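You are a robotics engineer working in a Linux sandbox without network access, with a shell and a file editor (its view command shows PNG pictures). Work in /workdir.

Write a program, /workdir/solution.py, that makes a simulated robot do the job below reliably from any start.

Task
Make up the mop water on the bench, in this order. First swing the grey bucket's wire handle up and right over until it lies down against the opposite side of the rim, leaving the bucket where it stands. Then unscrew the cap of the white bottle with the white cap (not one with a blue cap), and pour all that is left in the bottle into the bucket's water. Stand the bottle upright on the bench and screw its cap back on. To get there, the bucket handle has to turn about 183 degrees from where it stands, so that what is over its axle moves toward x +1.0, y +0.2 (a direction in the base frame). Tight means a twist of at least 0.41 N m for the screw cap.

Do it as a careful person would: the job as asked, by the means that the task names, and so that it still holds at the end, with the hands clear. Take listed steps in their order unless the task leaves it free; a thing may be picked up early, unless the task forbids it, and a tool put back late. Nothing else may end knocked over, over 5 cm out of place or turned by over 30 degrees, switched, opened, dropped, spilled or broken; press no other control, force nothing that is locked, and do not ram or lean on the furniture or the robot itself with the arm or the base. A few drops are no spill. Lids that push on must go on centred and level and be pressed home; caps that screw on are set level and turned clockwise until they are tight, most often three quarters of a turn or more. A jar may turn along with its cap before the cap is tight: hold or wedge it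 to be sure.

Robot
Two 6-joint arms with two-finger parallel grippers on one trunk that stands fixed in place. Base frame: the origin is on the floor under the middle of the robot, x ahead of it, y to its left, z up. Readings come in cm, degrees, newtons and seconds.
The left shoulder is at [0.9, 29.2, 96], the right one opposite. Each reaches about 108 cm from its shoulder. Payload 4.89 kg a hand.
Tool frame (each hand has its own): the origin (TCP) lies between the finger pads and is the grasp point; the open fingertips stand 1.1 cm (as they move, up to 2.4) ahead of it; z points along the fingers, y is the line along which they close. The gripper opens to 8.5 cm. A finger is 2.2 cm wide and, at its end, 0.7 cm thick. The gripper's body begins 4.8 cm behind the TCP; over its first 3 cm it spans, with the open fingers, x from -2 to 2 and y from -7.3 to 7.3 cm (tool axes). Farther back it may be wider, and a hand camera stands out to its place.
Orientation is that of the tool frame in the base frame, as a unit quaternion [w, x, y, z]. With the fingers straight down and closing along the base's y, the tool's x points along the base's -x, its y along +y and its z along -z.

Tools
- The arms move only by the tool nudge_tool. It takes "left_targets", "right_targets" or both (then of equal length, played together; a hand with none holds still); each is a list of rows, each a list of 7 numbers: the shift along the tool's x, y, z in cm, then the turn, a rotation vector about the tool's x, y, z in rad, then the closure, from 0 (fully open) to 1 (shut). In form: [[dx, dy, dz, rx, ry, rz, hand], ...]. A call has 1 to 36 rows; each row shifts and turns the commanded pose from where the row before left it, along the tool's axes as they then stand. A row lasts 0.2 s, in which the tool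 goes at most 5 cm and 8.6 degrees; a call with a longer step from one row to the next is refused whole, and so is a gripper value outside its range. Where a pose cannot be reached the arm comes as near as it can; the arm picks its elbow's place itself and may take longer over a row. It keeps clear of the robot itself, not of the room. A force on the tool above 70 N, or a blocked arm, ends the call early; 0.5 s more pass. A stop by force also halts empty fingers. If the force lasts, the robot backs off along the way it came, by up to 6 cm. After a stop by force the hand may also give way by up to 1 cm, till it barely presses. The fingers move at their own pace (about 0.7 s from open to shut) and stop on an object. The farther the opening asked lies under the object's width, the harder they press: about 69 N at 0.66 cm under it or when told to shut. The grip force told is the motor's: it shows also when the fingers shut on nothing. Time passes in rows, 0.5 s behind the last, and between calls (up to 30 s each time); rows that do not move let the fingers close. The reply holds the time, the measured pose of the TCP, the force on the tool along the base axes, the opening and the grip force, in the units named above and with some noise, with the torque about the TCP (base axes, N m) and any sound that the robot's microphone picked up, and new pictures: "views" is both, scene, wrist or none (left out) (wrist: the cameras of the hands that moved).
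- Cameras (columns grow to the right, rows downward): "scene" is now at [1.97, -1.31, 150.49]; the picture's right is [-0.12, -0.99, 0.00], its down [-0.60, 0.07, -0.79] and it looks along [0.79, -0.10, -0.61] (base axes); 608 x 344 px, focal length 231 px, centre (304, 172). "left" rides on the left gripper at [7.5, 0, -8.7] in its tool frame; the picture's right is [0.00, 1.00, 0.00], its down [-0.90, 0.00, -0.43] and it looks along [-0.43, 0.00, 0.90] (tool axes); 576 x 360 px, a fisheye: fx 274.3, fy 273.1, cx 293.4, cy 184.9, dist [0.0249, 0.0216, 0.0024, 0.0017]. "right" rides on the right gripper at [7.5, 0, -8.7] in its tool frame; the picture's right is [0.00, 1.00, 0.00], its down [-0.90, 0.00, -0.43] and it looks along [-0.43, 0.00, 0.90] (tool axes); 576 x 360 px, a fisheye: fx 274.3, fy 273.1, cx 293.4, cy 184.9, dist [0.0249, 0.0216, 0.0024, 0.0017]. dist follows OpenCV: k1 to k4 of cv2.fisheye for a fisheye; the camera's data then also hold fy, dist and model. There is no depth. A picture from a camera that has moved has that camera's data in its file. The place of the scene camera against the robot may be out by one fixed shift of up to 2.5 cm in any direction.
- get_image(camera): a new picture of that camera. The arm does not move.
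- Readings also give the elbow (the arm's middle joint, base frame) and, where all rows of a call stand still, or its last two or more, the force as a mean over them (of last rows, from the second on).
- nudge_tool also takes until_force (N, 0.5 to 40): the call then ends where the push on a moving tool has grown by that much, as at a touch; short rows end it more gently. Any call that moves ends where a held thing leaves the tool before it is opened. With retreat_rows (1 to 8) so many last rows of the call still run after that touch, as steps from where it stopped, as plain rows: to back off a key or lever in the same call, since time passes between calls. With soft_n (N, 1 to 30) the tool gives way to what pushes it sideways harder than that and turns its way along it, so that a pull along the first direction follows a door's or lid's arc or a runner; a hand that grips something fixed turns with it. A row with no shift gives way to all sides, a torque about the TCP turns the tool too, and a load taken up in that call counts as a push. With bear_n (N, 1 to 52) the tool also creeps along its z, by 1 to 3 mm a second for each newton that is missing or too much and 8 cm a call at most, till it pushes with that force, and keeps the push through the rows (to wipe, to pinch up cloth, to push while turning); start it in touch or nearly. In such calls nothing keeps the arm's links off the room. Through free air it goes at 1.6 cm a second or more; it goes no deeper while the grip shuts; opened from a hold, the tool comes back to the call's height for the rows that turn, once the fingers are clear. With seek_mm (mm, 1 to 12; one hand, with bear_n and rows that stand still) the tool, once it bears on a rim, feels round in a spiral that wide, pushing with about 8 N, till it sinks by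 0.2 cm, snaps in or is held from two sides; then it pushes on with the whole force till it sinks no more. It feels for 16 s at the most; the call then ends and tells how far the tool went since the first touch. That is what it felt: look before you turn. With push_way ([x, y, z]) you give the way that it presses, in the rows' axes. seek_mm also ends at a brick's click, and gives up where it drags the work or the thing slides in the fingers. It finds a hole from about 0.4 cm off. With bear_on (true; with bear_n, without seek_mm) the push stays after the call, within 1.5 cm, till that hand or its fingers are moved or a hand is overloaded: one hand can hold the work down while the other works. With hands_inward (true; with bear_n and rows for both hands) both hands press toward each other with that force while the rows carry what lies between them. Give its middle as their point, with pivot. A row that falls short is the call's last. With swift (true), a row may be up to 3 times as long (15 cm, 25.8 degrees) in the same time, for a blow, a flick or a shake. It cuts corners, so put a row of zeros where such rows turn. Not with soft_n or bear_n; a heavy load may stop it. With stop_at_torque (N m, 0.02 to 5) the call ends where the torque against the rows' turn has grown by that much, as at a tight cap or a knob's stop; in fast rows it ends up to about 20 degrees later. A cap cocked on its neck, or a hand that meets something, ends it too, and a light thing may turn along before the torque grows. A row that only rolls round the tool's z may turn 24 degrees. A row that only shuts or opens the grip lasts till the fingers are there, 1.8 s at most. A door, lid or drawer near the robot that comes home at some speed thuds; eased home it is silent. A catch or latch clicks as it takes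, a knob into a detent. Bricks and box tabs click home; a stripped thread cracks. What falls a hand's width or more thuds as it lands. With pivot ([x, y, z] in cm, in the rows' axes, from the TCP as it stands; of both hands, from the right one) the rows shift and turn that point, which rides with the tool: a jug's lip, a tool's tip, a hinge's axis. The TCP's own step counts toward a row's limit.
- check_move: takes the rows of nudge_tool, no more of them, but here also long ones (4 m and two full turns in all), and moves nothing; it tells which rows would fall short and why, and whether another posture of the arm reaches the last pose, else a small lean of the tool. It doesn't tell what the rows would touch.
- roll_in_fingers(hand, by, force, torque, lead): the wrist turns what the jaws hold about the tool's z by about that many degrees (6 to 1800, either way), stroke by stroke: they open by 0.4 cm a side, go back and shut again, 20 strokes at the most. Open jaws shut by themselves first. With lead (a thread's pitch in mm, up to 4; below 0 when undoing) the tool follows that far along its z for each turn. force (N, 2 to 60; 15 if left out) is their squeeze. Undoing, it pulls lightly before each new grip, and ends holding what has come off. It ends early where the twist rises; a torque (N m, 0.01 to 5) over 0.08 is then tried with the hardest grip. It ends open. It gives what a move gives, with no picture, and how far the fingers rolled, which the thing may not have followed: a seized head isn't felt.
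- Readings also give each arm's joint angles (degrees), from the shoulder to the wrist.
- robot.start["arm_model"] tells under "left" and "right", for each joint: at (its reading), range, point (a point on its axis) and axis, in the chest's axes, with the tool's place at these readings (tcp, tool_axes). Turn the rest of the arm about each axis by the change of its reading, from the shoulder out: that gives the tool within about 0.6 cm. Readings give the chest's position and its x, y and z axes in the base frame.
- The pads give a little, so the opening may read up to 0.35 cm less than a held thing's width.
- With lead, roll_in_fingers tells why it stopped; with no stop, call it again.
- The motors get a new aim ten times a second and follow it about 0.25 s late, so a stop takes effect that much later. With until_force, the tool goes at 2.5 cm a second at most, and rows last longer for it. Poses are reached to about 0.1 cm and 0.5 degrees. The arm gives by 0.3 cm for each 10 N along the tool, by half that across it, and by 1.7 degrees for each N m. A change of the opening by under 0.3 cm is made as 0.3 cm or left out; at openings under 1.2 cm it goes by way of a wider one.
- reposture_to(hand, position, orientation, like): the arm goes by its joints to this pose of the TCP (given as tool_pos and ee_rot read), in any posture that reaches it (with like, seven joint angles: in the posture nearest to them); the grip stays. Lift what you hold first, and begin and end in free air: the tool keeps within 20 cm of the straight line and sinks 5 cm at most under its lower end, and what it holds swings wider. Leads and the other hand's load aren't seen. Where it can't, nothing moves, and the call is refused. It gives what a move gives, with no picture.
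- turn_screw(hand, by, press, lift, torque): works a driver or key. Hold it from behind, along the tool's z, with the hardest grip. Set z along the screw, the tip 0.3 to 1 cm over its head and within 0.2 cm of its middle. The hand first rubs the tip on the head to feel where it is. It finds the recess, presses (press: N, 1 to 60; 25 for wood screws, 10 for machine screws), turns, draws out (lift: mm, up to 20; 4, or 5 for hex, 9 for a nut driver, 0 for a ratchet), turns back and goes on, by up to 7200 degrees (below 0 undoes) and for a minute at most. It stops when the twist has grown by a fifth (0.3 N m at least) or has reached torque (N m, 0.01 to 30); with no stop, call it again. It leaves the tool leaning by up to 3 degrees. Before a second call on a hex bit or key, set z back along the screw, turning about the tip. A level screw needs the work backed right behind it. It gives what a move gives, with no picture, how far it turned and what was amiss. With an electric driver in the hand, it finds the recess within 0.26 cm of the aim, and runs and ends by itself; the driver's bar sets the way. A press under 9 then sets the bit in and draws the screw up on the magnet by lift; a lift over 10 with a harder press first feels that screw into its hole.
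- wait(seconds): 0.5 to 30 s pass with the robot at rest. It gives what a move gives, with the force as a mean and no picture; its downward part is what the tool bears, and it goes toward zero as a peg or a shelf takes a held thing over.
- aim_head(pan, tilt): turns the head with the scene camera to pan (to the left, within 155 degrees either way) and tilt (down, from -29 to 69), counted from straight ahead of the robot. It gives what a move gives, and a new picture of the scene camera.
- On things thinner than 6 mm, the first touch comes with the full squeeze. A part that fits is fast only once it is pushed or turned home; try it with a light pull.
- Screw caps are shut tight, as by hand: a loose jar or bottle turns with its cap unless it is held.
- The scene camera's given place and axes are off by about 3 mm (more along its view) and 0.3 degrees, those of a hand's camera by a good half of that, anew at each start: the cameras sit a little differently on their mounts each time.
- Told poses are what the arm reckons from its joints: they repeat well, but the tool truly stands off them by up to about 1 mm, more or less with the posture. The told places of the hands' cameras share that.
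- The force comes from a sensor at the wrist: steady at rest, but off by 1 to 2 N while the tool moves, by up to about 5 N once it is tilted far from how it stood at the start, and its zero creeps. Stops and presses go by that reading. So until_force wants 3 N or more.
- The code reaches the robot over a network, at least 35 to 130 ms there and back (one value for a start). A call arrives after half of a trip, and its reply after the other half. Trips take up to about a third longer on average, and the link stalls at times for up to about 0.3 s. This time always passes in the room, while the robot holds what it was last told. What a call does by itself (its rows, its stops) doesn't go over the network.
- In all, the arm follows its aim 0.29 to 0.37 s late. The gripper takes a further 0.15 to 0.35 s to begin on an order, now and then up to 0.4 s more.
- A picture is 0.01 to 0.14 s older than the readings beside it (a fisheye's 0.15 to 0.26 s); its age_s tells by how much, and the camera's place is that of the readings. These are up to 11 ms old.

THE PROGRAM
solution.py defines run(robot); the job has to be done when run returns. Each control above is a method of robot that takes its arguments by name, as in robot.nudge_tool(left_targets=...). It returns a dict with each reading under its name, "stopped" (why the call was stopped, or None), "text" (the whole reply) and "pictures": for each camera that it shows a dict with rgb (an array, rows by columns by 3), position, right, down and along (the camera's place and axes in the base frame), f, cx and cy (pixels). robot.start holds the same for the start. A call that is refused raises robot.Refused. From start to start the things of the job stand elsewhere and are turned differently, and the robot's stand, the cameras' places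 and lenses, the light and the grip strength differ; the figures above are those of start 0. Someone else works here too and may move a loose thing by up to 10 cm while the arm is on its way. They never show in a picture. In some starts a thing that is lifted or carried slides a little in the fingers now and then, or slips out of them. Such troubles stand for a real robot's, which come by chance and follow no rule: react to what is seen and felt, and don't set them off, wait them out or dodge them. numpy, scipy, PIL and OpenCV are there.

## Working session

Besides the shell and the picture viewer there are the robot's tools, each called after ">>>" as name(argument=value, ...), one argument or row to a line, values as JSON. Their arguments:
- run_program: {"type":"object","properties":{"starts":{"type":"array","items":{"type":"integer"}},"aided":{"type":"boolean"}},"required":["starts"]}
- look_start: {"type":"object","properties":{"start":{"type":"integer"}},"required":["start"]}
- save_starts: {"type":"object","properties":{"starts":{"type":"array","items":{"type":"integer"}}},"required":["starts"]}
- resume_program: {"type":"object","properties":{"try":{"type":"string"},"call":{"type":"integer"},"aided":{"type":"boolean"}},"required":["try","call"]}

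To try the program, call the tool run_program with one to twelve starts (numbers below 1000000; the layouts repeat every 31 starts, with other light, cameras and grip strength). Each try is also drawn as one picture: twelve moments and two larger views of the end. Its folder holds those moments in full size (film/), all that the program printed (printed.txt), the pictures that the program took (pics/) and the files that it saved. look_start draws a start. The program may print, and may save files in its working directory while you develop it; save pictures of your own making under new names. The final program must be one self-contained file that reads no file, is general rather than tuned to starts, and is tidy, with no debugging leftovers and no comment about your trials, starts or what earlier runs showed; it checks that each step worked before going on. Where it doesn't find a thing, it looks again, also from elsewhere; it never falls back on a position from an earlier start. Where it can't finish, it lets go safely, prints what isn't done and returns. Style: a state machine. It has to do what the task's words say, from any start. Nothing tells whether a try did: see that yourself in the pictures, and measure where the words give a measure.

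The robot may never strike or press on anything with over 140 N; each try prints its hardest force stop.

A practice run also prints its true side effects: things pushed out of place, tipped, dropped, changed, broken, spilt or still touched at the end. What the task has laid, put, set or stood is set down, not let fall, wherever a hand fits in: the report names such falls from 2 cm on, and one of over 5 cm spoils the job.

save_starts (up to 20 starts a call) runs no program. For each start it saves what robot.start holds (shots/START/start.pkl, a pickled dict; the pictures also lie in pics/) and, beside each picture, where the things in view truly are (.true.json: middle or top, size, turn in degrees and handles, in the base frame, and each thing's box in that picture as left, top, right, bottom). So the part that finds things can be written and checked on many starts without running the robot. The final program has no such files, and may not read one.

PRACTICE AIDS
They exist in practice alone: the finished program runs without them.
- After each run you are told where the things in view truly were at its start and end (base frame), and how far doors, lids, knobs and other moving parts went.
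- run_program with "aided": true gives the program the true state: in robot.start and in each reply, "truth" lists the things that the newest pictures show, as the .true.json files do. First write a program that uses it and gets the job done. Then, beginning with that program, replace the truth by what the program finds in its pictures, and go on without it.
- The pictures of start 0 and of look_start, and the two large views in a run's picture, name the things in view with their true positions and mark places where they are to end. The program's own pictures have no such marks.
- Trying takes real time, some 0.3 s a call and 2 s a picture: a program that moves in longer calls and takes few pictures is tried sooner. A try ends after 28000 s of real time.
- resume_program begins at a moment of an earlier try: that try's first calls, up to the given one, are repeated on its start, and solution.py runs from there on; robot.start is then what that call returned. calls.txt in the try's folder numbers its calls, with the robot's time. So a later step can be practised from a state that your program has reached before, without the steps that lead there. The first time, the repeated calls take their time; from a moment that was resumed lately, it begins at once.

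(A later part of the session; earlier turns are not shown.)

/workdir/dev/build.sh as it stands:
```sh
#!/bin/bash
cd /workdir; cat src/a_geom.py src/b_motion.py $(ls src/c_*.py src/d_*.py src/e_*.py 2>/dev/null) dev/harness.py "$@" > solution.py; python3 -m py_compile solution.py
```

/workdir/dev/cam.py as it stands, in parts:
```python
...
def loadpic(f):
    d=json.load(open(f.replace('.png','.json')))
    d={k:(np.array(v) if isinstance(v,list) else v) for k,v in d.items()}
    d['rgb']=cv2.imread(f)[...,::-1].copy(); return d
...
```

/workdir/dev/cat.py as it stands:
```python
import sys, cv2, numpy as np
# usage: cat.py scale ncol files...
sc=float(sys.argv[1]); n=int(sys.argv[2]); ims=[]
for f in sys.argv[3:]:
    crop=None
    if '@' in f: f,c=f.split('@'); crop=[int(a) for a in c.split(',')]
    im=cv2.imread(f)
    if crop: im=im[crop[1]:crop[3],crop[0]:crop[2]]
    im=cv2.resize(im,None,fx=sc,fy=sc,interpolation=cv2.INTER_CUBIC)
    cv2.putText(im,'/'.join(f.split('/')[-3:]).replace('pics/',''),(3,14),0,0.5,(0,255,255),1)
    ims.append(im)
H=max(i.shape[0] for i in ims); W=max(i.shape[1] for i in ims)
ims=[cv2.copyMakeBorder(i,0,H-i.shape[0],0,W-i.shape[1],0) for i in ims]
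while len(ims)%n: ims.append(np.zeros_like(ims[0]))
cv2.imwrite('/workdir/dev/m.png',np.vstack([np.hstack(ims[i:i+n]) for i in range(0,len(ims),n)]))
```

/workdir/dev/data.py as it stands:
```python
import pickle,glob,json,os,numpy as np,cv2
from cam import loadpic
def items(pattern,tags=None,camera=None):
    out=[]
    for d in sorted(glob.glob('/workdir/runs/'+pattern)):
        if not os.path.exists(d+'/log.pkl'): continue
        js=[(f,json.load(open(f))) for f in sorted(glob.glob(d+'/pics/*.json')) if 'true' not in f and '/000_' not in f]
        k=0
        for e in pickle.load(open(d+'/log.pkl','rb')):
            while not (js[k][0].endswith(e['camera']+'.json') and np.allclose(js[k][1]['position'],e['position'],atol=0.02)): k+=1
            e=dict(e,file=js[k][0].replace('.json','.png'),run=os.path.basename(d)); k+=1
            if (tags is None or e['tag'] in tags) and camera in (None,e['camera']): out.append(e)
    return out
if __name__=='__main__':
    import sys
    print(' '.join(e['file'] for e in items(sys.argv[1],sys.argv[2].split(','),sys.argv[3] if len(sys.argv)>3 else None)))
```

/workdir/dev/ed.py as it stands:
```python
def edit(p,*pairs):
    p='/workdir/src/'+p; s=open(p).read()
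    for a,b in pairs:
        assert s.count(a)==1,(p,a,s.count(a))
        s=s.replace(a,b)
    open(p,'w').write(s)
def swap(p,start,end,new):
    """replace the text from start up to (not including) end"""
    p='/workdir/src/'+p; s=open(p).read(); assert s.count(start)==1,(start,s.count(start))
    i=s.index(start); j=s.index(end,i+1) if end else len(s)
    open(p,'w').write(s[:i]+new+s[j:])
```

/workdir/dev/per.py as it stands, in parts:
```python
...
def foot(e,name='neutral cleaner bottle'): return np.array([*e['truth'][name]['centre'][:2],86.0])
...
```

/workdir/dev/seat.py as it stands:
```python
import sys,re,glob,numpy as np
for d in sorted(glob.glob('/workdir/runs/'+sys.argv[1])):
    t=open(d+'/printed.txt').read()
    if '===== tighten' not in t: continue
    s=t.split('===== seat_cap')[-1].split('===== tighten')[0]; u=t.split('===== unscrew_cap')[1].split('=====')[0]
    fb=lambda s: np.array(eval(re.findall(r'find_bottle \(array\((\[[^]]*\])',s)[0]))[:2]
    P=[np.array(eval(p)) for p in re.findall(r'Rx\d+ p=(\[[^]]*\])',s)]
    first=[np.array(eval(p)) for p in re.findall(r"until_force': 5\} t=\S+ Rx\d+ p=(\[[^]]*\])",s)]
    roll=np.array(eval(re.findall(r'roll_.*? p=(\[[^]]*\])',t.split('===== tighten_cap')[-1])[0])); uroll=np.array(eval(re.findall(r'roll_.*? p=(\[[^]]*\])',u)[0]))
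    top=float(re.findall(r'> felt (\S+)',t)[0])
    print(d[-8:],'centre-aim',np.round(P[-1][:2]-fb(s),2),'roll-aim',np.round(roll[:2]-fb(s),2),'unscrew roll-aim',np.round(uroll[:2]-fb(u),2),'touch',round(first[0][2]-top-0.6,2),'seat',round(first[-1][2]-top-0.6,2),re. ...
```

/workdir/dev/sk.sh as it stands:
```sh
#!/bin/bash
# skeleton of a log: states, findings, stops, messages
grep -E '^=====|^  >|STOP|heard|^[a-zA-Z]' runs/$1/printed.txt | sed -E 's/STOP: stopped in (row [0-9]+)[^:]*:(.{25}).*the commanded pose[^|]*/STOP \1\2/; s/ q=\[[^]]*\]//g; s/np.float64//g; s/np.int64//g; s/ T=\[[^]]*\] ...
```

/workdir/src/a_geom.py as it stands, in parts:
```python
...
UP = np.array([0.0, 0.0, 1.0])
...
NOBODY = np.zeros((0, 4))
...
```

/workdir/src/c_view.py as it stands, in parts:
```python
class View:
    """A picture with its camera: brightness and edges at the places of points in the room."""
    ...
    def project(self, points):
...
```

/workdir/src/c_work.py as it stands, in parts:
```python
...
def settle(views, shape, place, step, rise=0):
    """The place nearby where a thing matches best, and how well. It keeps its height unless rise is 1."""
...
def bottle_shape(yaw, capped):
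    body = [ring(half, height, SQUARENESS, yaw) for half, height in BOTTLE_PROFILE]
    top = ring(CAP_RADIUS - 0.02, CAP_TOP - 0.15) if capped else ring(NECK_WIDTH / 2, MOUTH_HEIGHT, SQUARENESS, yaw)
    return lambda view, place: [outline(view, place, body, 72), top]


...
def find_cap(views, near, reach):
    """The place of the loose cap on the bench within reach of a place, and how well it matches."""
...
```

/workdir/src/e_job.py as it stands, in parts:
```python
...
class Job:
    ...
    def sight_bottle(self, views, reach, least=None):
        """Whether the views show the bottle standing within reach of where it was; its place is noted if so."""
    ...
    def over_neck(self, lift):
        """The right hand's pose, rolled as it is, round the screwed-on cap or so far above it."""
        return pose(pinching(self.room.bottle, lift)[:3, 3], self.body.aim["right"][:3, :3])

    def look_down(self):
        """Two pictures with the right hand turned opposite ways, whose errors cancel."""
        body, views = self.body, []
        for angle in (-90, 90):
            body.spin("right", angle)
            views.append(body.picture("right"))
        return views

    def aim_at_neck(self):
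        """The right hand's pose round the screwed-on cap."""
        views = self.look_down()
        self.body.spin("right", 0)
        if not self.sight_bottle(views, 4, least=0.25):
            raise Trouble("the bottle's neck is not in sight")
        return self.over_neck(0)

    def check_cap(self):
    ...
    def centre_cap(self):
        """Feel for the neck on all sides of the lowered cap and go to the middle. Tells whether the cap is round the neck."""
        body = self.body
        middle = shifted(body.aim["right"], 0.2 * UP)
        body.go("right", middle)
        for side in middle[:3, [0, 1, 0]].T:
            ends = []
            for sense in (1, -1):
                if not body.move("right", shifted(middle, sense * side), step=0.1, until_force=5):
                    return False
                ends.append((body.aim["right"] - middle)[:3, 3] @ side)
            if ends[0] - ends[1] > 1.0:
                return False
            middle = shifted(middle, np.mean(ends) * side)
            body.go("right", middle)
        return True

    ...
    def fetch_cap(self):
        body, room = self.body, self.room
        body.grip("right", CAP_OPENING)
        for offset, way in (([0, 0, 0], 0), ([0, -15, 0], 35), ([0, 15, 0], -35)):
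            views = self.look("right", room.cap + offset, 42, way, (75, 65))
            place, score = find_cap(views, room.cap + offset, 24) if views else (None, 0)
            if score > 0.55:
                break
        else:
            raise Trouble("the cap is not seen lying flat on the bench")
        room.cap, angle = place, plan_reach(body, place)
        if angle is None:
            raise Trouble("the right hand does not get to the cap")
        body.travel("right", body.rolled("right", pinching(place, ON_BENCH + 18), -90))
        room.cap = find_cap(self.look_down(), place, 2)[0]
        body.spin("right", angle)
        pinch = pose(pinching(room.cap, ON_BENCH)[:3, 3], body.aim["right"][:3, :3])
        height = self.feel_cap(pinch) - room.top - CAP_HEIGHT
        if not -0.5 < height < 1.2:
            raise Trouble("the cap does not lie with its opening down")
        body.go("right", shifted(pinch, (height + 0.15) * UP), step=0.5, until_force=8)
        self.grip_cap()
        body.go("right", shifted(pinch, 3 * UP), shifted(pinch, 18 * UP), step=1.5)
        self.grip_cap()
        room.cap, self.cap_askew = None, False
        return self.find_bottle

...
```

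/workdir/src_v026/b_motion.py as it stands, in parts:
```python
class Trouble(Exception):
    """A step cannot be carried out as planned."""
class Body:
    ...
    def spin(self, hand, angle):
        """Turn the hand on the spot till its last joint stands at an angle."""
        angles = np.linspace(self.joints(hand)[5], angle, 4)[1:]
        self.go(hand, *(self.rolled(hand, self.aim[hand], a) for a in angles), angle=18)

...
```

```bash
cd /workdir/dev; cat cam.py | head -20; cat > neck.py <<'EOF'
import sys,re; sys.path.insert(0,'/workdir/dev')
exec(''.join(open('/workdir/src/'+f).read() for f in ('a_geom.py','c_view.py','c_work.py')))
from data import items; from cam import loadpic
import glob
tiles=[]
for run in ('039_start258','039_start254','039_start250','039_start251'):
    es=items(run,['seat_cap'],'right')
    t=open(f'/workdir/runs/{run}/printed.txt').read(); s=t.split('===== seat_cap')[-1].split('===== tighten')[0]
    m=re.findall(r'find_bottle \(array\((\[[^]]*\])\), np.float64\(([^)]*)\)',s)[0]; foot=np.array(eval(m[0])); yaw=float(m[1])
    for e in es:
        p=loadpic(e['file']); v=View(p,NOBODY); c=v.project(foot+18*UP).astype(int); im=np.ascontiguousarray(p['rgb'][...,::-1]); R=70; K=3
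        crop=cv2.resize(im[c[1]-R:c[1]+R,c[0]-R:c[0]+R] if c[1]>=R else cv2.copyMakeBorder(im,R,0,0,0,0)[c[1]:c[1]+2*R,c[0]-R:c[0]+R],None,fx=K,fy=K,interpolation=cv2.INTER_CUBIC)
        for cur in bottle_shape(yaw,False)(v,foot):
            for q in v.project(foot+cur)[::2]: cv2.circle(crop,tuple(((q-c+R+0.5)*K).astype(int).tolist()),1,(0,0,255),-1)
        tiles.append(crop)
cv2.imwrite('m.png',np.vstack([np.hstack(tiles[:4]),np.hstack(tiles[4:8])]))
EOF
python3 neck.py
```

```text
import json, cv2, numpy as np
def loadpic(f):
    d=json.load(open(f.replace('.png','.json')))
    d={k:(np.array(v) if isinstance(v,list) else v) for k,v in d.items()}
    d['rgb']=cv2.imread(f)[...,::-1].copy(); return d
def project(pic,P):
    P=np.asarray(P,float); d=P-pic['position']
    x,y,z=d@pic['right'],d@pic['down'],d@pic['along']
    if 'dist' in pic:
        r=np.hypot(x,y)+1e-9; th=np.arctan2(r,z); k=pic['dist']; t2=th*th
        s=th*(1+t2*(k[0]+t2*(k[1]+t2*(k[2]+t2*k[3]))))/r
        return np.stack([pic['cx']+pic['f']*x*s,pic['cy']+pic['fy']*y*s],-1)
    return np.stack([pic['cx']+pic['f']*x/z,pic['cy']+pic['f']*y/z],-1)
def ray(pic,uv):
    uv=np.asarray(uv,float)
    x=(uv[...,0]-pic['cx'])/pic['f']; y=(uv[...,1]-pic['cy'])/pic.get('fy',pic['f'])
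    if 'dist' in pic:
        rd=np.hypot(x,y)+1e-9; th=rd.copy(); k=pic['dist']
        for _ in range(12):
            t2=th*th; th=rd/(1+t2*(k[0]+t2*(k[1]+t2*(k[2]+t2*k[3]))))
```

View /workdir/dev/m.png

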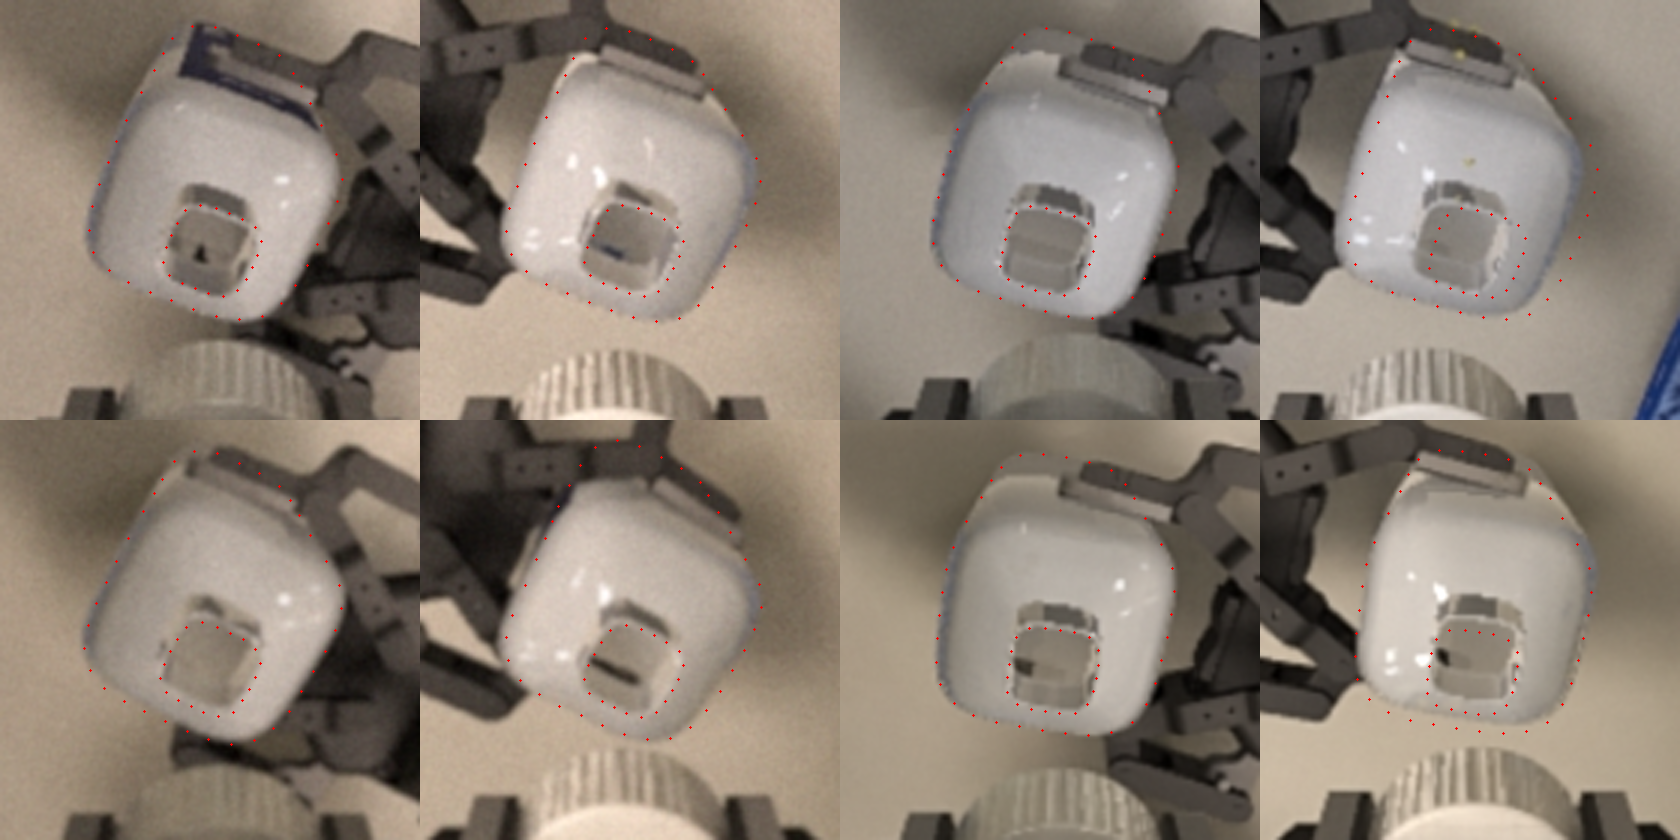

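```bash
cd /workdir/dev; cat > neck2.py <<'EOF'
import sys,re; sys.path.insert(0,'/workdir/dev')
exec(''.join(open('/workdir/src/'+f).read() for f in ('a_geom.py','c_view.py','c_work.py')))
from data import items; from cam import loadpic
import glob
A=[];B=[];C=[]
for d in sorted(glob.glob('/workdir/runs/039*')):
    run=d.split('/')[-1]; t=open(d+'/printed.txt').read(); s=t.split('===== seat_cap')[-1].split('===== tighten')[0]; u=t.split('===== unscrew_cap')[1].split('=====')[0]
    P=np.array(eval(re.findall(r'Rx\d+ p=(\[[^]]*\])',s)[-1]))[:2]; o=[]
    for tag,txt,capped in (('seat_cap',s,False),('unscrew_cap',u,True)):
        m=re.findall(r'find_bottle \(array\((\[[^]]*\])\), np.float64\(([^)]*)\)',txt)[0]; foot=np.array(eval(m[0])); yaw=float(m[1])
        vs=[View(loadpic(e['file']),NOBODY) for e in items(run,[tag],'right')]
        f=[settle([v],bottle_shape(yaw,capped),foot,0.2) for v in vs]
        o.append((foot[:2],np.mean([x[0] for x in f],0)[:2],(f[0][0]-f[1][0])[:2],[round(x[1],2) for x in f]))
    A.append(P-o[0][0]); B.append(P-o[0][1])
    print(run[-3:],'joint',np.round(A[-1],2),'each',np.round(B[-1],2),'split',np.round(o[0][2],2),'| capped each-joint',np.round(o[1][1]-o[1][0],2),'split',np.round(o[1][2],2))
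for X in (A,B): print(np.round(np.mean(X,0),2),np.round(np.std(X,0),2))
EOF
python3 neck2.py
```

```text
250 joint [-0.31 -0.09] each [-0.27 -0.02] split [ 0.01 -0.32] | capped each-joint [0. 0.] split [ 0.09 -0.16]
251 joint [-0.11  0.38] each [-0.17  0.26] split [-0.28 -0.47] | capped each-joint [0.02 0.02] split [-0.13 -0.27]
252 joint [-0.25  0.01] each [-0.4   0.11] split [-0.4  0.2] | capped each-joint [-0.1   0.04] split [-0.37  0.08]
253 joint [-0.31  0.1 ] each [-0.34  0.1 ] split [ 0.09 -0.07] | capped each-joint [0.   0.02] split [0.16 0.13]
254 joint [-0.4   0.21] each [-0.22  0.19] split [ 0.45 -0.13] | capped each-joint [0.26 0.03] split [0.51 0.16]
255 joint [-0.27  0.09] each [-0.25  0.07] split [0.13 0.06] | capped each-joint [-0.06 -0.18] split [0.21 0.45]
256 joint [-0.19  0.16] each [-0.09  0.12] split [ 0.29 -0.32] | capped each-joint [-0.08  0.06] split [ 0.33 -0.21]
257 joint [-0.32  0.09] each [-0.28  0.13] split [-0.23  0.08] | capped each-joint [0. 0.] split [-0.16  0.  ]
258 joint [-0.47  0.24] each [-0.45  0.22] split [ 0.2  -0.05] | capped each-joint [0. 0.] split [0.23 0.  ]
259 joint [-0.23  0.1 ] each [-0.21  0.08] split [ 0.11 -0.27] | capped each-joint [-0.02  0.01] split [ 0.2  -0.08]
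260 joint [-0.29 -0.02] each [-0.27 -0.04] split [-0.03 -0.19] | capped each-joint [-0.02  0.02] split [-0.03 -0.11]
261 joint [-0.04  0.28] each [-0.28  0.04] split [-0.55 -0.48] | capped each-joint [0.18 0.17] split [-0.45 -0.4 ]
[-0.27  0.13] [0.11 0.13]
[-0.27  0.11] [0.09 0.08]
```

```bash
cd /workdir/dev; cat > neck3.py <<'EOF'
import sys,re; sys.path.insert(0,'/workdir/dev')
exec(''.join(open('/workdir/src/'+f).read() for f in ('a_geom.py','c_view.py','c_work.py')))
from data import items; from cam import loadpic
import glob
A=[];B=[]
for d in sorted(glob.glob('/workdir/runs/'+sys.argv[1])):
    run=d.split('/')[-1]; t=open(d+'/printed.txt').read()
    if 'made up' not in t or t.count('===== seat_cap')!=1: continue
    s=t.split('===== seat_cap')[-1].split('===== tighten')[0]
    P=np.array(eval(re.findall(r'roll_.*? p=(\[[^]]*\])',t.split('===== tighten_cap')[-1])[0]))[:2]
    m=re.findall(r'find_bottle \(array\((\[[^]]*\])\), np.float64\(([^)]*)\)',s)[0]; foot=np.array(eval(m[0])); yaw=float(m[1])
    vs=[View(loadpic(e['file']),NOBODY) for e in items(run,['seat_cap'],'right')]
    each=np.mean([settle([v],bottle_shape(yaw,False),foot,0.2)[0] for v in vs],0)[:2]
    A.append(P-foot[:2]); B.append(P-each)
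    print(run[-3:],'joint',np.round(A[-1],2),'each',np.round(B[-1],2),'seek' if 'seek_mm' in s else '')
for X in (A,B): print(np.round(np.mean(X,0),2),np.round(np.std(X,0),2))
EOF
python3 neck3.py '02[56]*'
```

```text
202 joint [ 0.06 -0.12] each [ 0.06 -0.12] seek
217 joint [-0.02 -0.02] each [-0.   -0.04] 
218 joint [-0.14 -0.11] each [-0.08 -0.05] 
219 joint [0.03 0.  ] each [-0.05  0.05] 
220 joint [-0.09 -0.02] each [-0.07 -0.05] 
221 joint [-0.04  0.  ] each [-0.04  0.  ] 
222 joint [-0.05 -0.04] each [-0.03 -0.02] 
223 joint [0.17 0.02] each [0.02 0.08] seek
224 joint [0.11 0.36] each [0.03 0.06] seek
225 joint [-0.04  0.01] each [-0.02 -0.02] seek
226 joint [ 0.1 -0.1] each [ 0.04 -0.06] seek
227 joint [-0.09  0.  ] each [-0.05 -0.02] 
229 joint [-0.02 -0.05] each [-0.02 -0.09] 
231 joint [ 0.05 -0.08] each [ 0.03 -0.06] seek
232 joint [-0.01  0.08] each [0.03 0.07] 
239 joint [-0.23 -0.17] each [-0.11  0.05] seek
240 joint [-0.01  0.03] each [0.01 0.01] 
241 joint [0.16 0.  ] each [ 0.1  -0.04] 
242 joint [ 0.06 -0.03] each [ 0.08 -0.05] seek
243 joint [0.16 0.25] each [0.06 0.03] seek
245 joint [0.08 0.16] each [-0.02 -0.04] seek
247 joint [-0.09  0.15] each [0.01 0.05] seek
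[0.01 0.01] [0.1  0.12]
[-0.   -0.01] [0.05 0.05]
```

```bash
cd /workdir/dev && python3 - <<'EOF'
from ed import *
f='e_job.py'
edit(f,('''        views = self.look_down()
        self.body.spin("right", 0)
        if not self.sight_bottle(views, 4, least=0.25):
            raise Trouble("the bottle's neck is not in sight")
        return self.over_neck(0)
''','''        room, views = self.room, self.look_down()
        self.body.spin("right", 0)
        if not self.sight_bottle(views, 4, least=0.25):
            raise Trouble("the bottle's neck is not in sight")
        shape = bottle_shape(room.bottle_yaw, not self.cap_off)
        room.bottle = np.mean([settle([view], shape, room.bottle, 0.2)[0] for view in views], 0)
        return self.over_neck(0)
'''),
('''whose errors cancel."""''','''so that the errors of what each shows cancel."""'''),
('''room.cap = find_cap(self.look_down(), place, 2)[0]''','''room.cap = np.mean([find_cap([view], place, 2)[0] for view in self.look_down()], 0)'''),
('''        for side in middle[:3, [0, 1, 0]].T:''','''        for side in (middle[:3, 0], middle[:3, 1], -middle[:3, 0]):'''))
EOF
cd /workdir; dev/build.sh dev/a2.py
```

```text
(no output)
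```

>>> run_program(
  starts=[262,263,264,265,266,267,268,269,270,271,272,273],
)

```text
start 262: the program ran to its end; ended at 336 s after 119 calls; force stops 0; side effects: none; picture: runs/042_start262/film.png
truly, at the start (base frame, cm): bucket handle middle [66.0, 1.7, 109.8], turned to 93.0 degrees (shut 93.0, open -93.0); neutral cleaner bottle middle [60.3, -18.8, 96.6], turned 166.0 degrees; bucket middle [66.0, 15.0, 99.2], turned 0.0 degrees; screw cap middle [60.3, -18.8, 106.6], turned 165.0 degrees
truly, at the end (base frame, cm): bucket handle middle [66.0, 28.3, 109.8], turned to -93.0 degrees (shut 93.0, open -93.0); neutral cleaner bottle middle [60.5, -19.0, 96.6], turned 173.0 degrees; bucket middle [66.0, 15.0, 99.2], turned 0.0 degrees; pad bench top top [92.3, 10.0, 86.0], turned -90.0 degrees
truly, parts that move: bucket handle turns from 93 (shut) to -93 (open) degrees: 93 at the start, -93 to 93 on the way, -93 at the end; brush drawer slides from 0 (shut) to 400 (open) mm: 0 at the start, 0 to 0 on the way, 0 at the end; glove drawer slides from 0 (shut) to 400 (open) mm: 0 at the start, 0 to 0 on the way, 0 at the end

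start 263: the program ran to its end; ended at 458 s after 169 calls; force stops 0; side effects: none; picture: runs/042_start263/film.png
truly, at the start (base frame, cm): bucket handle middle [75.2, 15.6, 109.8], turned to 93.0 degrees (shut 93.0, open -93.0); neutral cleaner bottle middle [55.0, -28.9, 96.6], turned -160.0 degrees; bucket middle [62.3, 18.7, 99.2], turned 77.0 degrees; pad bench top top [92.3, 10.0, 86.0], turned -90.0 degrees; screw cap middle [55.0, -28.9, 106.6], turned -160.0 degrees
truly, at the end (base frame, cm): bucket handle middle [49.5, 21.9, 109.8], turned to -93.0 degrees (shut 93.0, open -93.0); neutral cleaner bottle middle [64.2, -25.0, 96.6], turned 149.0 degrees; bucket middle [62.4, 18.7, 99.2], turned 76.0 degrees; pad bench top top [92.3, 10.0, 86.0], turned -90.0 degrees
truly, parts that move: bucket handle turns from 93 (shut) to -93 (open) degrees: 93 at the start, -93 to 93 on the way, -93 at the end; brush drawer slides from 0 (shut) to 400 (open) mm: 0 at the start, 0 to 0 on the way, 0 at the end; glove drawer slides from 0 (shut) to 400 (open) mm: 0 at the start, 0 to 0 on the way, 0 at the end

start 264: the program ran to its end; ended at 380 s after 144 calls; force stops 0; side effects: none; picture: runs/042_start264/film.png
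truly, at the start (base frame, cm): bucket handle middle [55.5, -1.5, 109.8], turned to 93.0 degrees (shut 93.0, open -93.0); neutral cleaner bottle middle [65.3, -23.6, 96.6], turned 54.0 degrees; bucket middle [67.6, 3.9, 99.2], turned -66.0 degrees; screw cap middle [65.3, -23.6, 106.6], turned 54.0 degrees
truly, at the end (base frame, cm): neutral cleaner bottle middle [66.5, -35.6, 96.6], turned 80.0 degrees; bucket middle [67.6, 3.9, 99.2], turned -66.0 degrees; pad bench top top [97.3, 15.0, 86.0], turned -90.0 degrees
truly, parts that move: bucket handle turns from 93 (shut) to -93 (open) degrees: 93 at the start, -93 to 93 on the way, -93 at the end; brush drawer slides from 0 (shut) to 400 (open) mm: 0 at the start, 0 to 0 on the way, 0 at the end; glove drawer slides from 0 (shut) to 400 (open) mm: 0 at the start, 0 to 0 on the way, 0 at the end

start 265: the program ran to its end; ended at 358 s after 134 calls; force stops 0; side effects: none; picture: runs/042_start265/film.png
truly, at the start (base frame, cm): bucket handle middle [71.2, 4.0, 109.8], turned to 93.0 degrees (shut 93.0, open -93.0); neutral cleaner bottle middle [70.2, -25.1, 96.6], turned 150.0 degrees; bucket middle [69.2, 17.1, 99.2], turned 9.0 degrees
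truly, at the end (base frame, cm): bucket handle middle [67.2, 30.2, 109.8], turned to -93.0 degrees (shut 93.0, open -93.0); neutral cleaner bottle middle [69.3, -24.7, 96.6], turned 166.0 degrees; bucket middle [69.2, 17.1, 99.2], turned 9.0 degrees; pad bench top top [97.3, 15.0, 86.0], turned -90.0 degrees
truly, parts that move: bucket handle turns from 93 (shut) to -93 (open) degrees: 93 at the start, -93 to 93 on the way, -93 at the end; brush drawer slides from 0 (shut) to 400 (open) mm: 0 at the start, 0 to 0 on the way, 0 at the end; glove drawer slides from 0 (shut) to 400 (open) mm: 0 at the start, 0 to 0 on the way, 0 at the end

start 266: the program ran to its end; ended at 335 s after 119 calls; force stops 0; side effects: none; picture: runs/042_start266/film.png
truly, at the start (base frame, cm): bucket handle middle [61.0, 6.7, 109.8], turned to 93.0 degrees (shut 93.0, open -93.0); neutral cleaner bottle middle [58.3, -16.0, 96.6], turned -99.0 degrees; bucket middle [61.0, 20.0, 99.2], turned 0.0 degrees; screw cap middle [58.3, -16.0, 106.6], turned -99.0 degrees
truly, at the end (base frame, cm): bucket handle middle [61.0, 33.2, 109.8], turned to -93.0 degrees (shut 93.0, open -93.0); neutral cleaner bottle middle [58.4, -16.2, 96.6], turned -106.0 degrees; bucket middle [61.0, 20.0, 99.2], turned 0.0 degrees; pad bench top top [87.3, 15.0, 86.0], turned -90.0 degrees
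truly, parts that move: bucket handle turns from 93 (shut) to -93 (open) degrees: 93 at the start, -93 to 93 on the way, -93 at the end; brush drawer slides from 0 (shut) to 400 (open) mm: 0 at the start, 0 to 0 on the way, 0 at the end; glove drawer slides from 0 (shut) to 400 (open) mm: 0 at the start, 0 to 0 on the way, 0 at the end

start 267: the program ran to its end; ended at 369 s after 135 calls; force stops 0; side effects: none; picture: runs/042_start267/film.png
truly, at the start (base frame, cm): bucket handle middle [65.0, 8.5, 109.8], turned to 93.0 degrees (shut 93.0, open -93.0); neutral cleaner bottle middle [70.1, -22.7, 96.6], turned 11.0 degrees; bucket middle [63.1, 21.6, 99.2], turned 8.0 degrees; pad bench top top [92.3, 10.0, 86.0], turned -90.0 degrees
truly, at the end (base frame, cm): bucket handle middle [61.2, 34.7, 109.8], turned to -93.0 degrees (shut 93.0, open -93.0); neutral cleaner bottle middle [64.7, -22.0, 96.6], turned -14.0 degrees; bucket middle [63.1, 21.6, 99.2], turned 8.0 degrees; pad bench top top [92.3, 10.0, 86.0], turned -90.0 degrees
truly, parts that move: bucket handle turns from 93 (shut) to -93 (open) degrees: 93 at the start, -93 to 93 on the way, -93 at the end; brush drawer slides from 0 (shut) to 400 (open) mm: 0 at the start, 0 to 0 on the way, 0 at the end; glove drawer slides from 0 (shut) to 400 (open) mm: 0 at the start, 0 to 0 on the way, 0 at the end

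start 268: the program ran to its end; ended at 373 s after 139 calls; force stops 0; side effects: none; picture: runs/042_start268/film.png
truly, at the start (base frame, cm): bucket handle middle [61.0, -3.3, 109.8], turned to 93.0 degrees (shut 93.0, open -93.0); neutral cleaner bottle middle [68.6, -39.2, 96.6], turned -56.0 degrees; bucket middle [61.0, 10.0, 99.2], turned 0.0 degrees
truly, at the end (base frame, cm): bucket handle middle [61.0, 23.3, 109.8], turned to -93.0 degrees (shut 93.0, open -93.0); neutral cleaner bottle middle [60.6, -33.6, 96.6], turned -25.0 degrees; bucket middle [61.0, 10.0, 99.2], turned 0.0 degrees; pad bench top top [87.3, 5.0, 86.0], turned -90.0 degrees; screw cap middle [60.6, -33.6, 106.6], turned -128.0 degrees
truly, parts that move: bucket handle turns from 93 (shut) to -93 (open) degrees: 93 at the start, -93 to 93 on the way, -93 at the end; brush drawer slides from 0 (shut) to 400 (open) mm: 0 at the start, 0 to 0 on the way, 0 at the end; trigger turns from 0 (shut) to 20 (open) degrees: -0 at the start, -0 to -0 on the way, -0 at the end; glove drawer slides from 0 (shut) to 400 (open) mm: 0 at the start, 0 to 0 on the way, 0 at the end

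start 269: the program ran to its end; ended at 355 s after 134 calls; force stops 0; side effects: none; picture: runs/042_start269/film.png
truly, at the start (base frame, cm): bucket handle middle [71.0, 6.7, 109.8], turned to 93.0 degrees (shut 93.0, open -93.0); neutral cleaner bottle middle [69.6, -29.8, 96.6], turned 141.0 degrees; bucket middle [71.0, 20.0, 99.2], turned 0.0 degrees
truly, at the end (base frame, cm): bucket handle middle [71.0, 33.2, 109.8], turned to -93.0 degrees (shut 93.0, open -93.0); neutral cleaner bottle middle [69.4, -24.1, 96.6], turned 162.0 degrees; bucket middle [71.0, 20.0, 99.2], turned 0.0 degrees; pad bench top top [97.3, 15.0, 86.0], turned -90.0 degrees
truly, parts that move: bucket handle turns from 93 (shut) to -93 (open) degrees: 93 at the start, -93 to 93 on the way, -93 at the end; brush drawer slides from 0 (shut) to 400 (open) mm: 0 at the start, 0 to 0 on the way, 0 at the end; glove drawer slides from 0 (shut) to 400 (open) mm: 0 at the start, 0 to 0 on the way, 0 at the end

start 270: the program ran to its end; ended at 360 s after 131 calls; force stops 0; side effects: none; picture: runs/042_start270/film.png
truly, at the start (base frame, cm): bucket handle middle [66.4, -5.0, 109.8], turned to 93.0 degrees (shut 93.0, open -93.0); neutral cleaner bottle middle [69.8, -32.9, 96.6], turned 38.0 degrees; bucket middle [63.6, 8.0, 99.2], turned 12.0 degrees
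truly, at the end (base frame, cm): bucket handle middle [60.8, 21.0, 109.8], turned to -93.0 degrees (shut 93.0, open -93.0); neutral cleaner bottle middle [65.1, -33.8, 96.6], turned 68.0 degrees; bucket middle [63.6, 8.0, 99.2], turned 12.0 degrees; pad bench top top [92.3, 10.0, 86.0], turned -90.0 degrees
truly, parts that move: bucket handle turns from 93 (shut) to -93 (open) degrees: 93 at the start, -93 to 93 on the way, -93 at the end; brush drawer slides from 0 (shut) to 400 (open) mm: 0 at the start, 0 to 0 on the way, 0 at the end; trigger turns from 0 (shut) to 20 (open) degrees: -0 at the start, -0 to -0 on the way, -0 at the end; glove drawer slides from 0 (shut) to 400 (open) mm: 0 at the start, 0 to 0 on the way, 0 at the end

start 271: the program ran to its end; ended at 398 s after 139 calls; force stops 0; side effects: none; picture: runs/042_start271/film.png
truly, at the start (base frame, cm): bucket handle middle [64.9, 2.3, 109.8], turned to 93.0 degrees (shut 93.0, open -93.0); neutral cleaner bottle middle [64.3, -16.7, 96.6], turned -150.0 degrees; bucket middle [64.3, 15.6, 99.2], turned 2.0 degrees; screw cap middle [64.3, -16.7, 106.6], turned -150.0 degrees
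truly, at the end (base frame, cm): bucket handle middle [63.8, 28.9, 109.8], turned to -93.0 degrees (shut 93.0, open -93.0); neutral cleaner bottle middle [64.4, -22.6, 96.6], turned 161.0 degrees; bucket middle [64.3, 15.6, 99.2], turned 2.0 degrees; pad bench top top [92.3, 10.0, 86.0], turned -90.0 degrees
truly, parts that move: bucket handle turns from 93 (shut) to -93 (open) degrees: 93 at the start, -93 to 93 on the way, -93 at the end; brush drawer slides from 0 (shut) to 400 (open) mm: 0 at the start, 0 to 0 on the way, 0 at the end; glove drawer slides from 0 (shut) to 400 (open) mm: 0 at the start, 0 to 0 on the way, 0 at the end

start 272: the program ran to its end; ended at 365 s after 134 calls; force stops 0; side effects: none; picture: runs/042_start272/film.png
truly, at the start (base frame, cm): bucket handle middle [57.6, 9.3, 109.8], turned to 93.0 degrees (shut 93.0, open -93.0); neutral cleaner bottle middle [63.4, -25.5, 96.6], turned 121.0 degrees; bucket middle [61.5, 22.0, 99.2], turned -17.0 degrees; pad bench top top [92.3, 10.0, 86.0], turned -90.0 degrees; screw cap middle [63.4, -25.5, 106.6], turned 121.0 degrees
truly, at the end (base frame, cm): bucket handle middle [65.4, 34.7, 109.8], turned to -93.0 degrees (shut 93.0, open -93.0); neutral cleaner bottle middle [65.3, -21.5, 96.6], turned 151.0 degrees; bucket middle [61.5, 22.0, 99.2], turned -17.0 degrees; pad bench top top [92.3, 10.0, 86.0], turned -90.0 degrees
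truly, parts that move: bucket handle turns from 93 (shut) to -93 (open) degrees: 93 at the start, -93 to 93 on the way, -93 at the end; brush drawer slides from 0 (shut) to 400 (open) mm: 0 at the start, 0 to 0 on the way, 0 at the end; glove drawer slides from 0 (shut) to 400 (open) mm: 0 at the start, 0 to 0 on the way, 0 at the end

start 273: the program ran to its end; ended at 368 s after 140 calls; force stops 0; side effects: none; picture: runs/042_start273/film.png
truly, at the start (base frame, cm): bucket handle middle [47.9, 6.2, 109.8], turned to 93.0 degrees (shut 93.0, open -93.0); neutral cleaner bottle middle [63.8, -39.1, 96.6], turned 61.0 degrees; bucket middle [61.0, 8.1, 99.2], turned -82.0 degrees
truly, at the end (base frame, cm): bucket handle middle [74.1, 10.0, 109.8], turned to -93.0 degrees (shut 93.0, open -93.0); neutral cleaner bottle middle [64.6, -35.7, 96.6], turned 75.0 degrees; bucket middle [61.0, 8.1, 99.2], turned -82.0 degrees; pad bench top top [92.3, 5.0, 86.0], turned -90.0 degrees
truly, parts that move: bucket handle turns from 93 (shut) to -93 (open) degrees: 93 at the start, -93 to 93 on the way, -93 at the end; brush drawer slides from 0 (shut) to 400 (open) mm: 0 at the start, 0 to 0 on the way, 0 at the end; glove drawer slides from 0 (shut) to 400 (open) mm: 0 at the start, 0 to 0 on the way, 0 at the end
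```

```bash
cd /workdir; python3 dev/key.py '042*' | sed "s/\['seat_c: in row 10  it sank and bears again,'\]/sank/"; python3 dev/seat.py '042*'
```

```text
042_start262   felt [107.52, 107.5] roll ['-331.0', '274.0'] dw 1.1 held [90.1, 117.5, 89.8] seek 0  OK
042_start263 shift {'find_bottle': 4, 'search_bottle': 3} felt [107.59, 107.59] roll ['-331.0', '276.0'] dw 1.4 held [89.7, 117.3, 89.8] seek 0  OK
042_start264 shift  felt [107.53, 107.54] roll ['-331.0', '280.0'] dw 0.9 held [90.0, 117.6, 90.2] seek 1 sank OK
042_start265 shift  felt [107.5, 107.52] roll ['-331.0', '277.0'] dw 1.0 held [90.0, 117.5, 89.9] seek 0  OK
042_start266   felt [107.47, 107.5] roll ['-331.0', '275.0'] dw 2.1 held [89.8, 117.5, 90.0] seek 0  OK
042_start267 shift  felt [107.46, 107.51] roll ['-331.0', '274.0'] dw 1.3 held [89.8, 117.7, 90.1] seek 0  OK
042_start268 shift  felt [107.54, 107.53] roll ['-331.0', '278.0'] dw 1.5 held [89.9, 117.7, 89.8] seek 1 sank OK
042_start269 shift  felt [107.47, 107.51] roll ['-331.0', '279.0'] dw 1.1 held [89.9, 117.4, 90.2] seek 0  OK
042_start270 shift  felt [107.46, 107.48] roll ['-331.0', '277.0'] dw 0.7 held [89.7, 117.4, 89.8] seek 0  OK
042_start271 shift  felt [107.49, 107.51] roll ['-331.0', '277.0'] dw 1.1 held [89.5, 117.2, 90.2] seek 1  OK
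042_start272 shift  felt [107.56, 107.59] roll ['-331.0', '279.0'] dw 2.7 held [89.6, 117.5, 89.8] seek 0  OK
042_start273 shift  felt [107.5, 107.48] roll ['-331.0', '282.0'] dw 0.7 held [90.1, 117.7, 90.2] seek 1 sank OK
start262 centre-aim [0.01 0.11] roll-aim [-0.13  0.11] unscrew roll-aim [0.02 0.08] touch 0.18 seat 0.19 ['T']
start263 centre-aim [-0.07  0.1 ] roll-aim [-0.15  0.05] unscrew roll-aim [-0.07  0.03] touch 0.35 seat 0.36 ['T']
start264 centre-aim [-0.16  0.03] roll-aim [-0.02  0.  ] unscrew roll-aim [ 0.05 -0.09] touch 0.74 seat -0.51 ['F', 'T']
start265 centre-aim [-0.12  0.14] roll-aim [-0.13  0.07] unscrew roll-aim [ 0.06 -0.07] touch 0.37 seat 0.43 ['T']
start266 centre-aim [-0.19  0.35] roll-aim [-0.19  0.27] unscrew roll-aim [-0.11  0.08] touch 0.19 seat 0.19 ['T']
start267 centre-aim [-0.05  0.1 ] roll-aim [-0.09  0.06] unscrew roll-aim [-0.1  -0.01] touch 0.11 seat 0.12 ['T']
start268 centre-aim [0.2  0.19] roll-aim [-0.01  0.06] unscrew roll-aim [-0.16 -0.22] touch 1.56 seat 0.4 ['F', 'T']
start269 centre-aim [0.1  0.03] roll-aim [-0.06  0.11] unscrew roll-aim [ 0.   -0.01] touch 0.38 seat 0.42 ['T']
start270 centre-aim [0.24 0.08] roll-aim [0.17 0.02] unscrew roll-aim [-0.01 -0.06] touch 0.36 seat 0.38 ['T']
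start271 centre-aim [ 0.15 -0.2 ] roll-aim [ 0.13 -0.25] unscrew roll-aim [ 0.27 -0.05] touch 1.57 seat 0.35 ['F', 'T']
start272 centre-aim [0.01 0.27] roll-aim [-0.15  0.13] unscrew roll-aim [-0.01 -0.09] touch 0.34 seat 0.37 ['T']
start273 centre-aim [0.02 0.04] roll-aim [-0.09 -0.03] unscrew roll-aim [-0.09 -0.08] touch 1.54 seat 0.32 ['F', 'T']
```

```bash
cd /workdir; dev/sk.sh 042_start263 120 | grep -v 'STOP row' | sed -n '/find_bottle/,/hold_bottle/p' | head -50; cd dev; python3 cat.py 0.8 3 $(python3 data.py 042_start263 find_bottle,search_bottle | cut -d' ' -f1-4,9,10)
```

```text
 > find_bottle (([ 55.18, -29.01, 86. ]), (19.5), (0.42))
===== find_handle
 > find_handle ((346.5), (12.0), (0.09))
 > find_handle ((342.0), (12.0), (0.20))
 > find_handle ((346.5), (6.0), (0.32))
===== swing_handle
 > plan_swing ('right', 52, -45, 1)
 > settle 1 (([62.41, 18.72, 86. ]), (0.47))
 > settle 5 (([62.48, 18.71, 86. ]), (0.58))
 > find_handle ((342.0), (7.5), (0.40))
===== survey
 > find_bucket (([62.6 , 18.92, 86. ]), (0.57))
 > find_edge 47.34
 > find_bottle (([ 55.14, -28.98, 86. ]), (19.5), (0.48))
===== find_handle
 > find_handle ((166.5), (3.0), (0.43))
===== find_bottle
 > find_bottle (([ 55.09, -29.03, 86. ]), (19.5), (0.36))
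===== search_bottle
 > find_bottle (([ 54.98, -29.02, 86. ]), (19.5), (0.59))
 > find_fallen_bottle (([83.36, -9.36, 86. ]), 88, (0.19))
===== find_bottle
 > find_bottle (([ 55.06, -29.05, 86. ]), (19.5), (0.38))
===== search_bottle
 > find_bottle (([ 54.98, -29.02, 86. ]), (25.5), (0.55))
 > find_fallen_bottle (([83.38, -9.39, 86. ]), 88, (0.20))
===== find_bottle
 > find_bottle (([ 55.06, -29.02, 86. ]), (19.5), (0.39))
===== search_bottle
 > find_bottle (([ 54.98, -29.02, 86. ]), (21.0), (0.52))
 > find_fallen_bottle (([83.38, -9.29, 86. ]), 88, (0.19))
===== find_bottle
 > find_bottle (([ 55.01, -29.02, 86. ]), (19.5), (0.45))
 > plan_hold None
===== shift_bottle
 > find_bottle (([ 55.01, -29.05, 86. ]), (30.0), (0.57))
 > find_bottle (([ 64.35, -25.16, 86. ]), (75.0), (0.58))
===== hold_bottle
 > find_bottle (([ 64.51, -25.14, 86. ]), (69.0), (0.70))
===== unscrew_cap
 > find_bottle (([ 64.47, -25.17, 86. ]), (70.5), (0.49))
 > felt 107.58
 #105 roll_ {'hand': 'right', 'by': -900, 'force': 50, 'lead': -3} t=273.7 Rx0 p=[64.4,-25.14,109.02] F=[0.2,0.2,-1.1] w
===== lift_bottle
 > find_held_bottle (([ 51.73, -14.1 , 89.69]), (0.28))
===== pour
===== stand_bottle
 > find_held_bottle (([ 61.97, 17.73, 117.35]), (0.27))
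 > find_held_bottle (([ 64.35, -25.03, 89.8 ]), (0.29))
===== seat_cap
```

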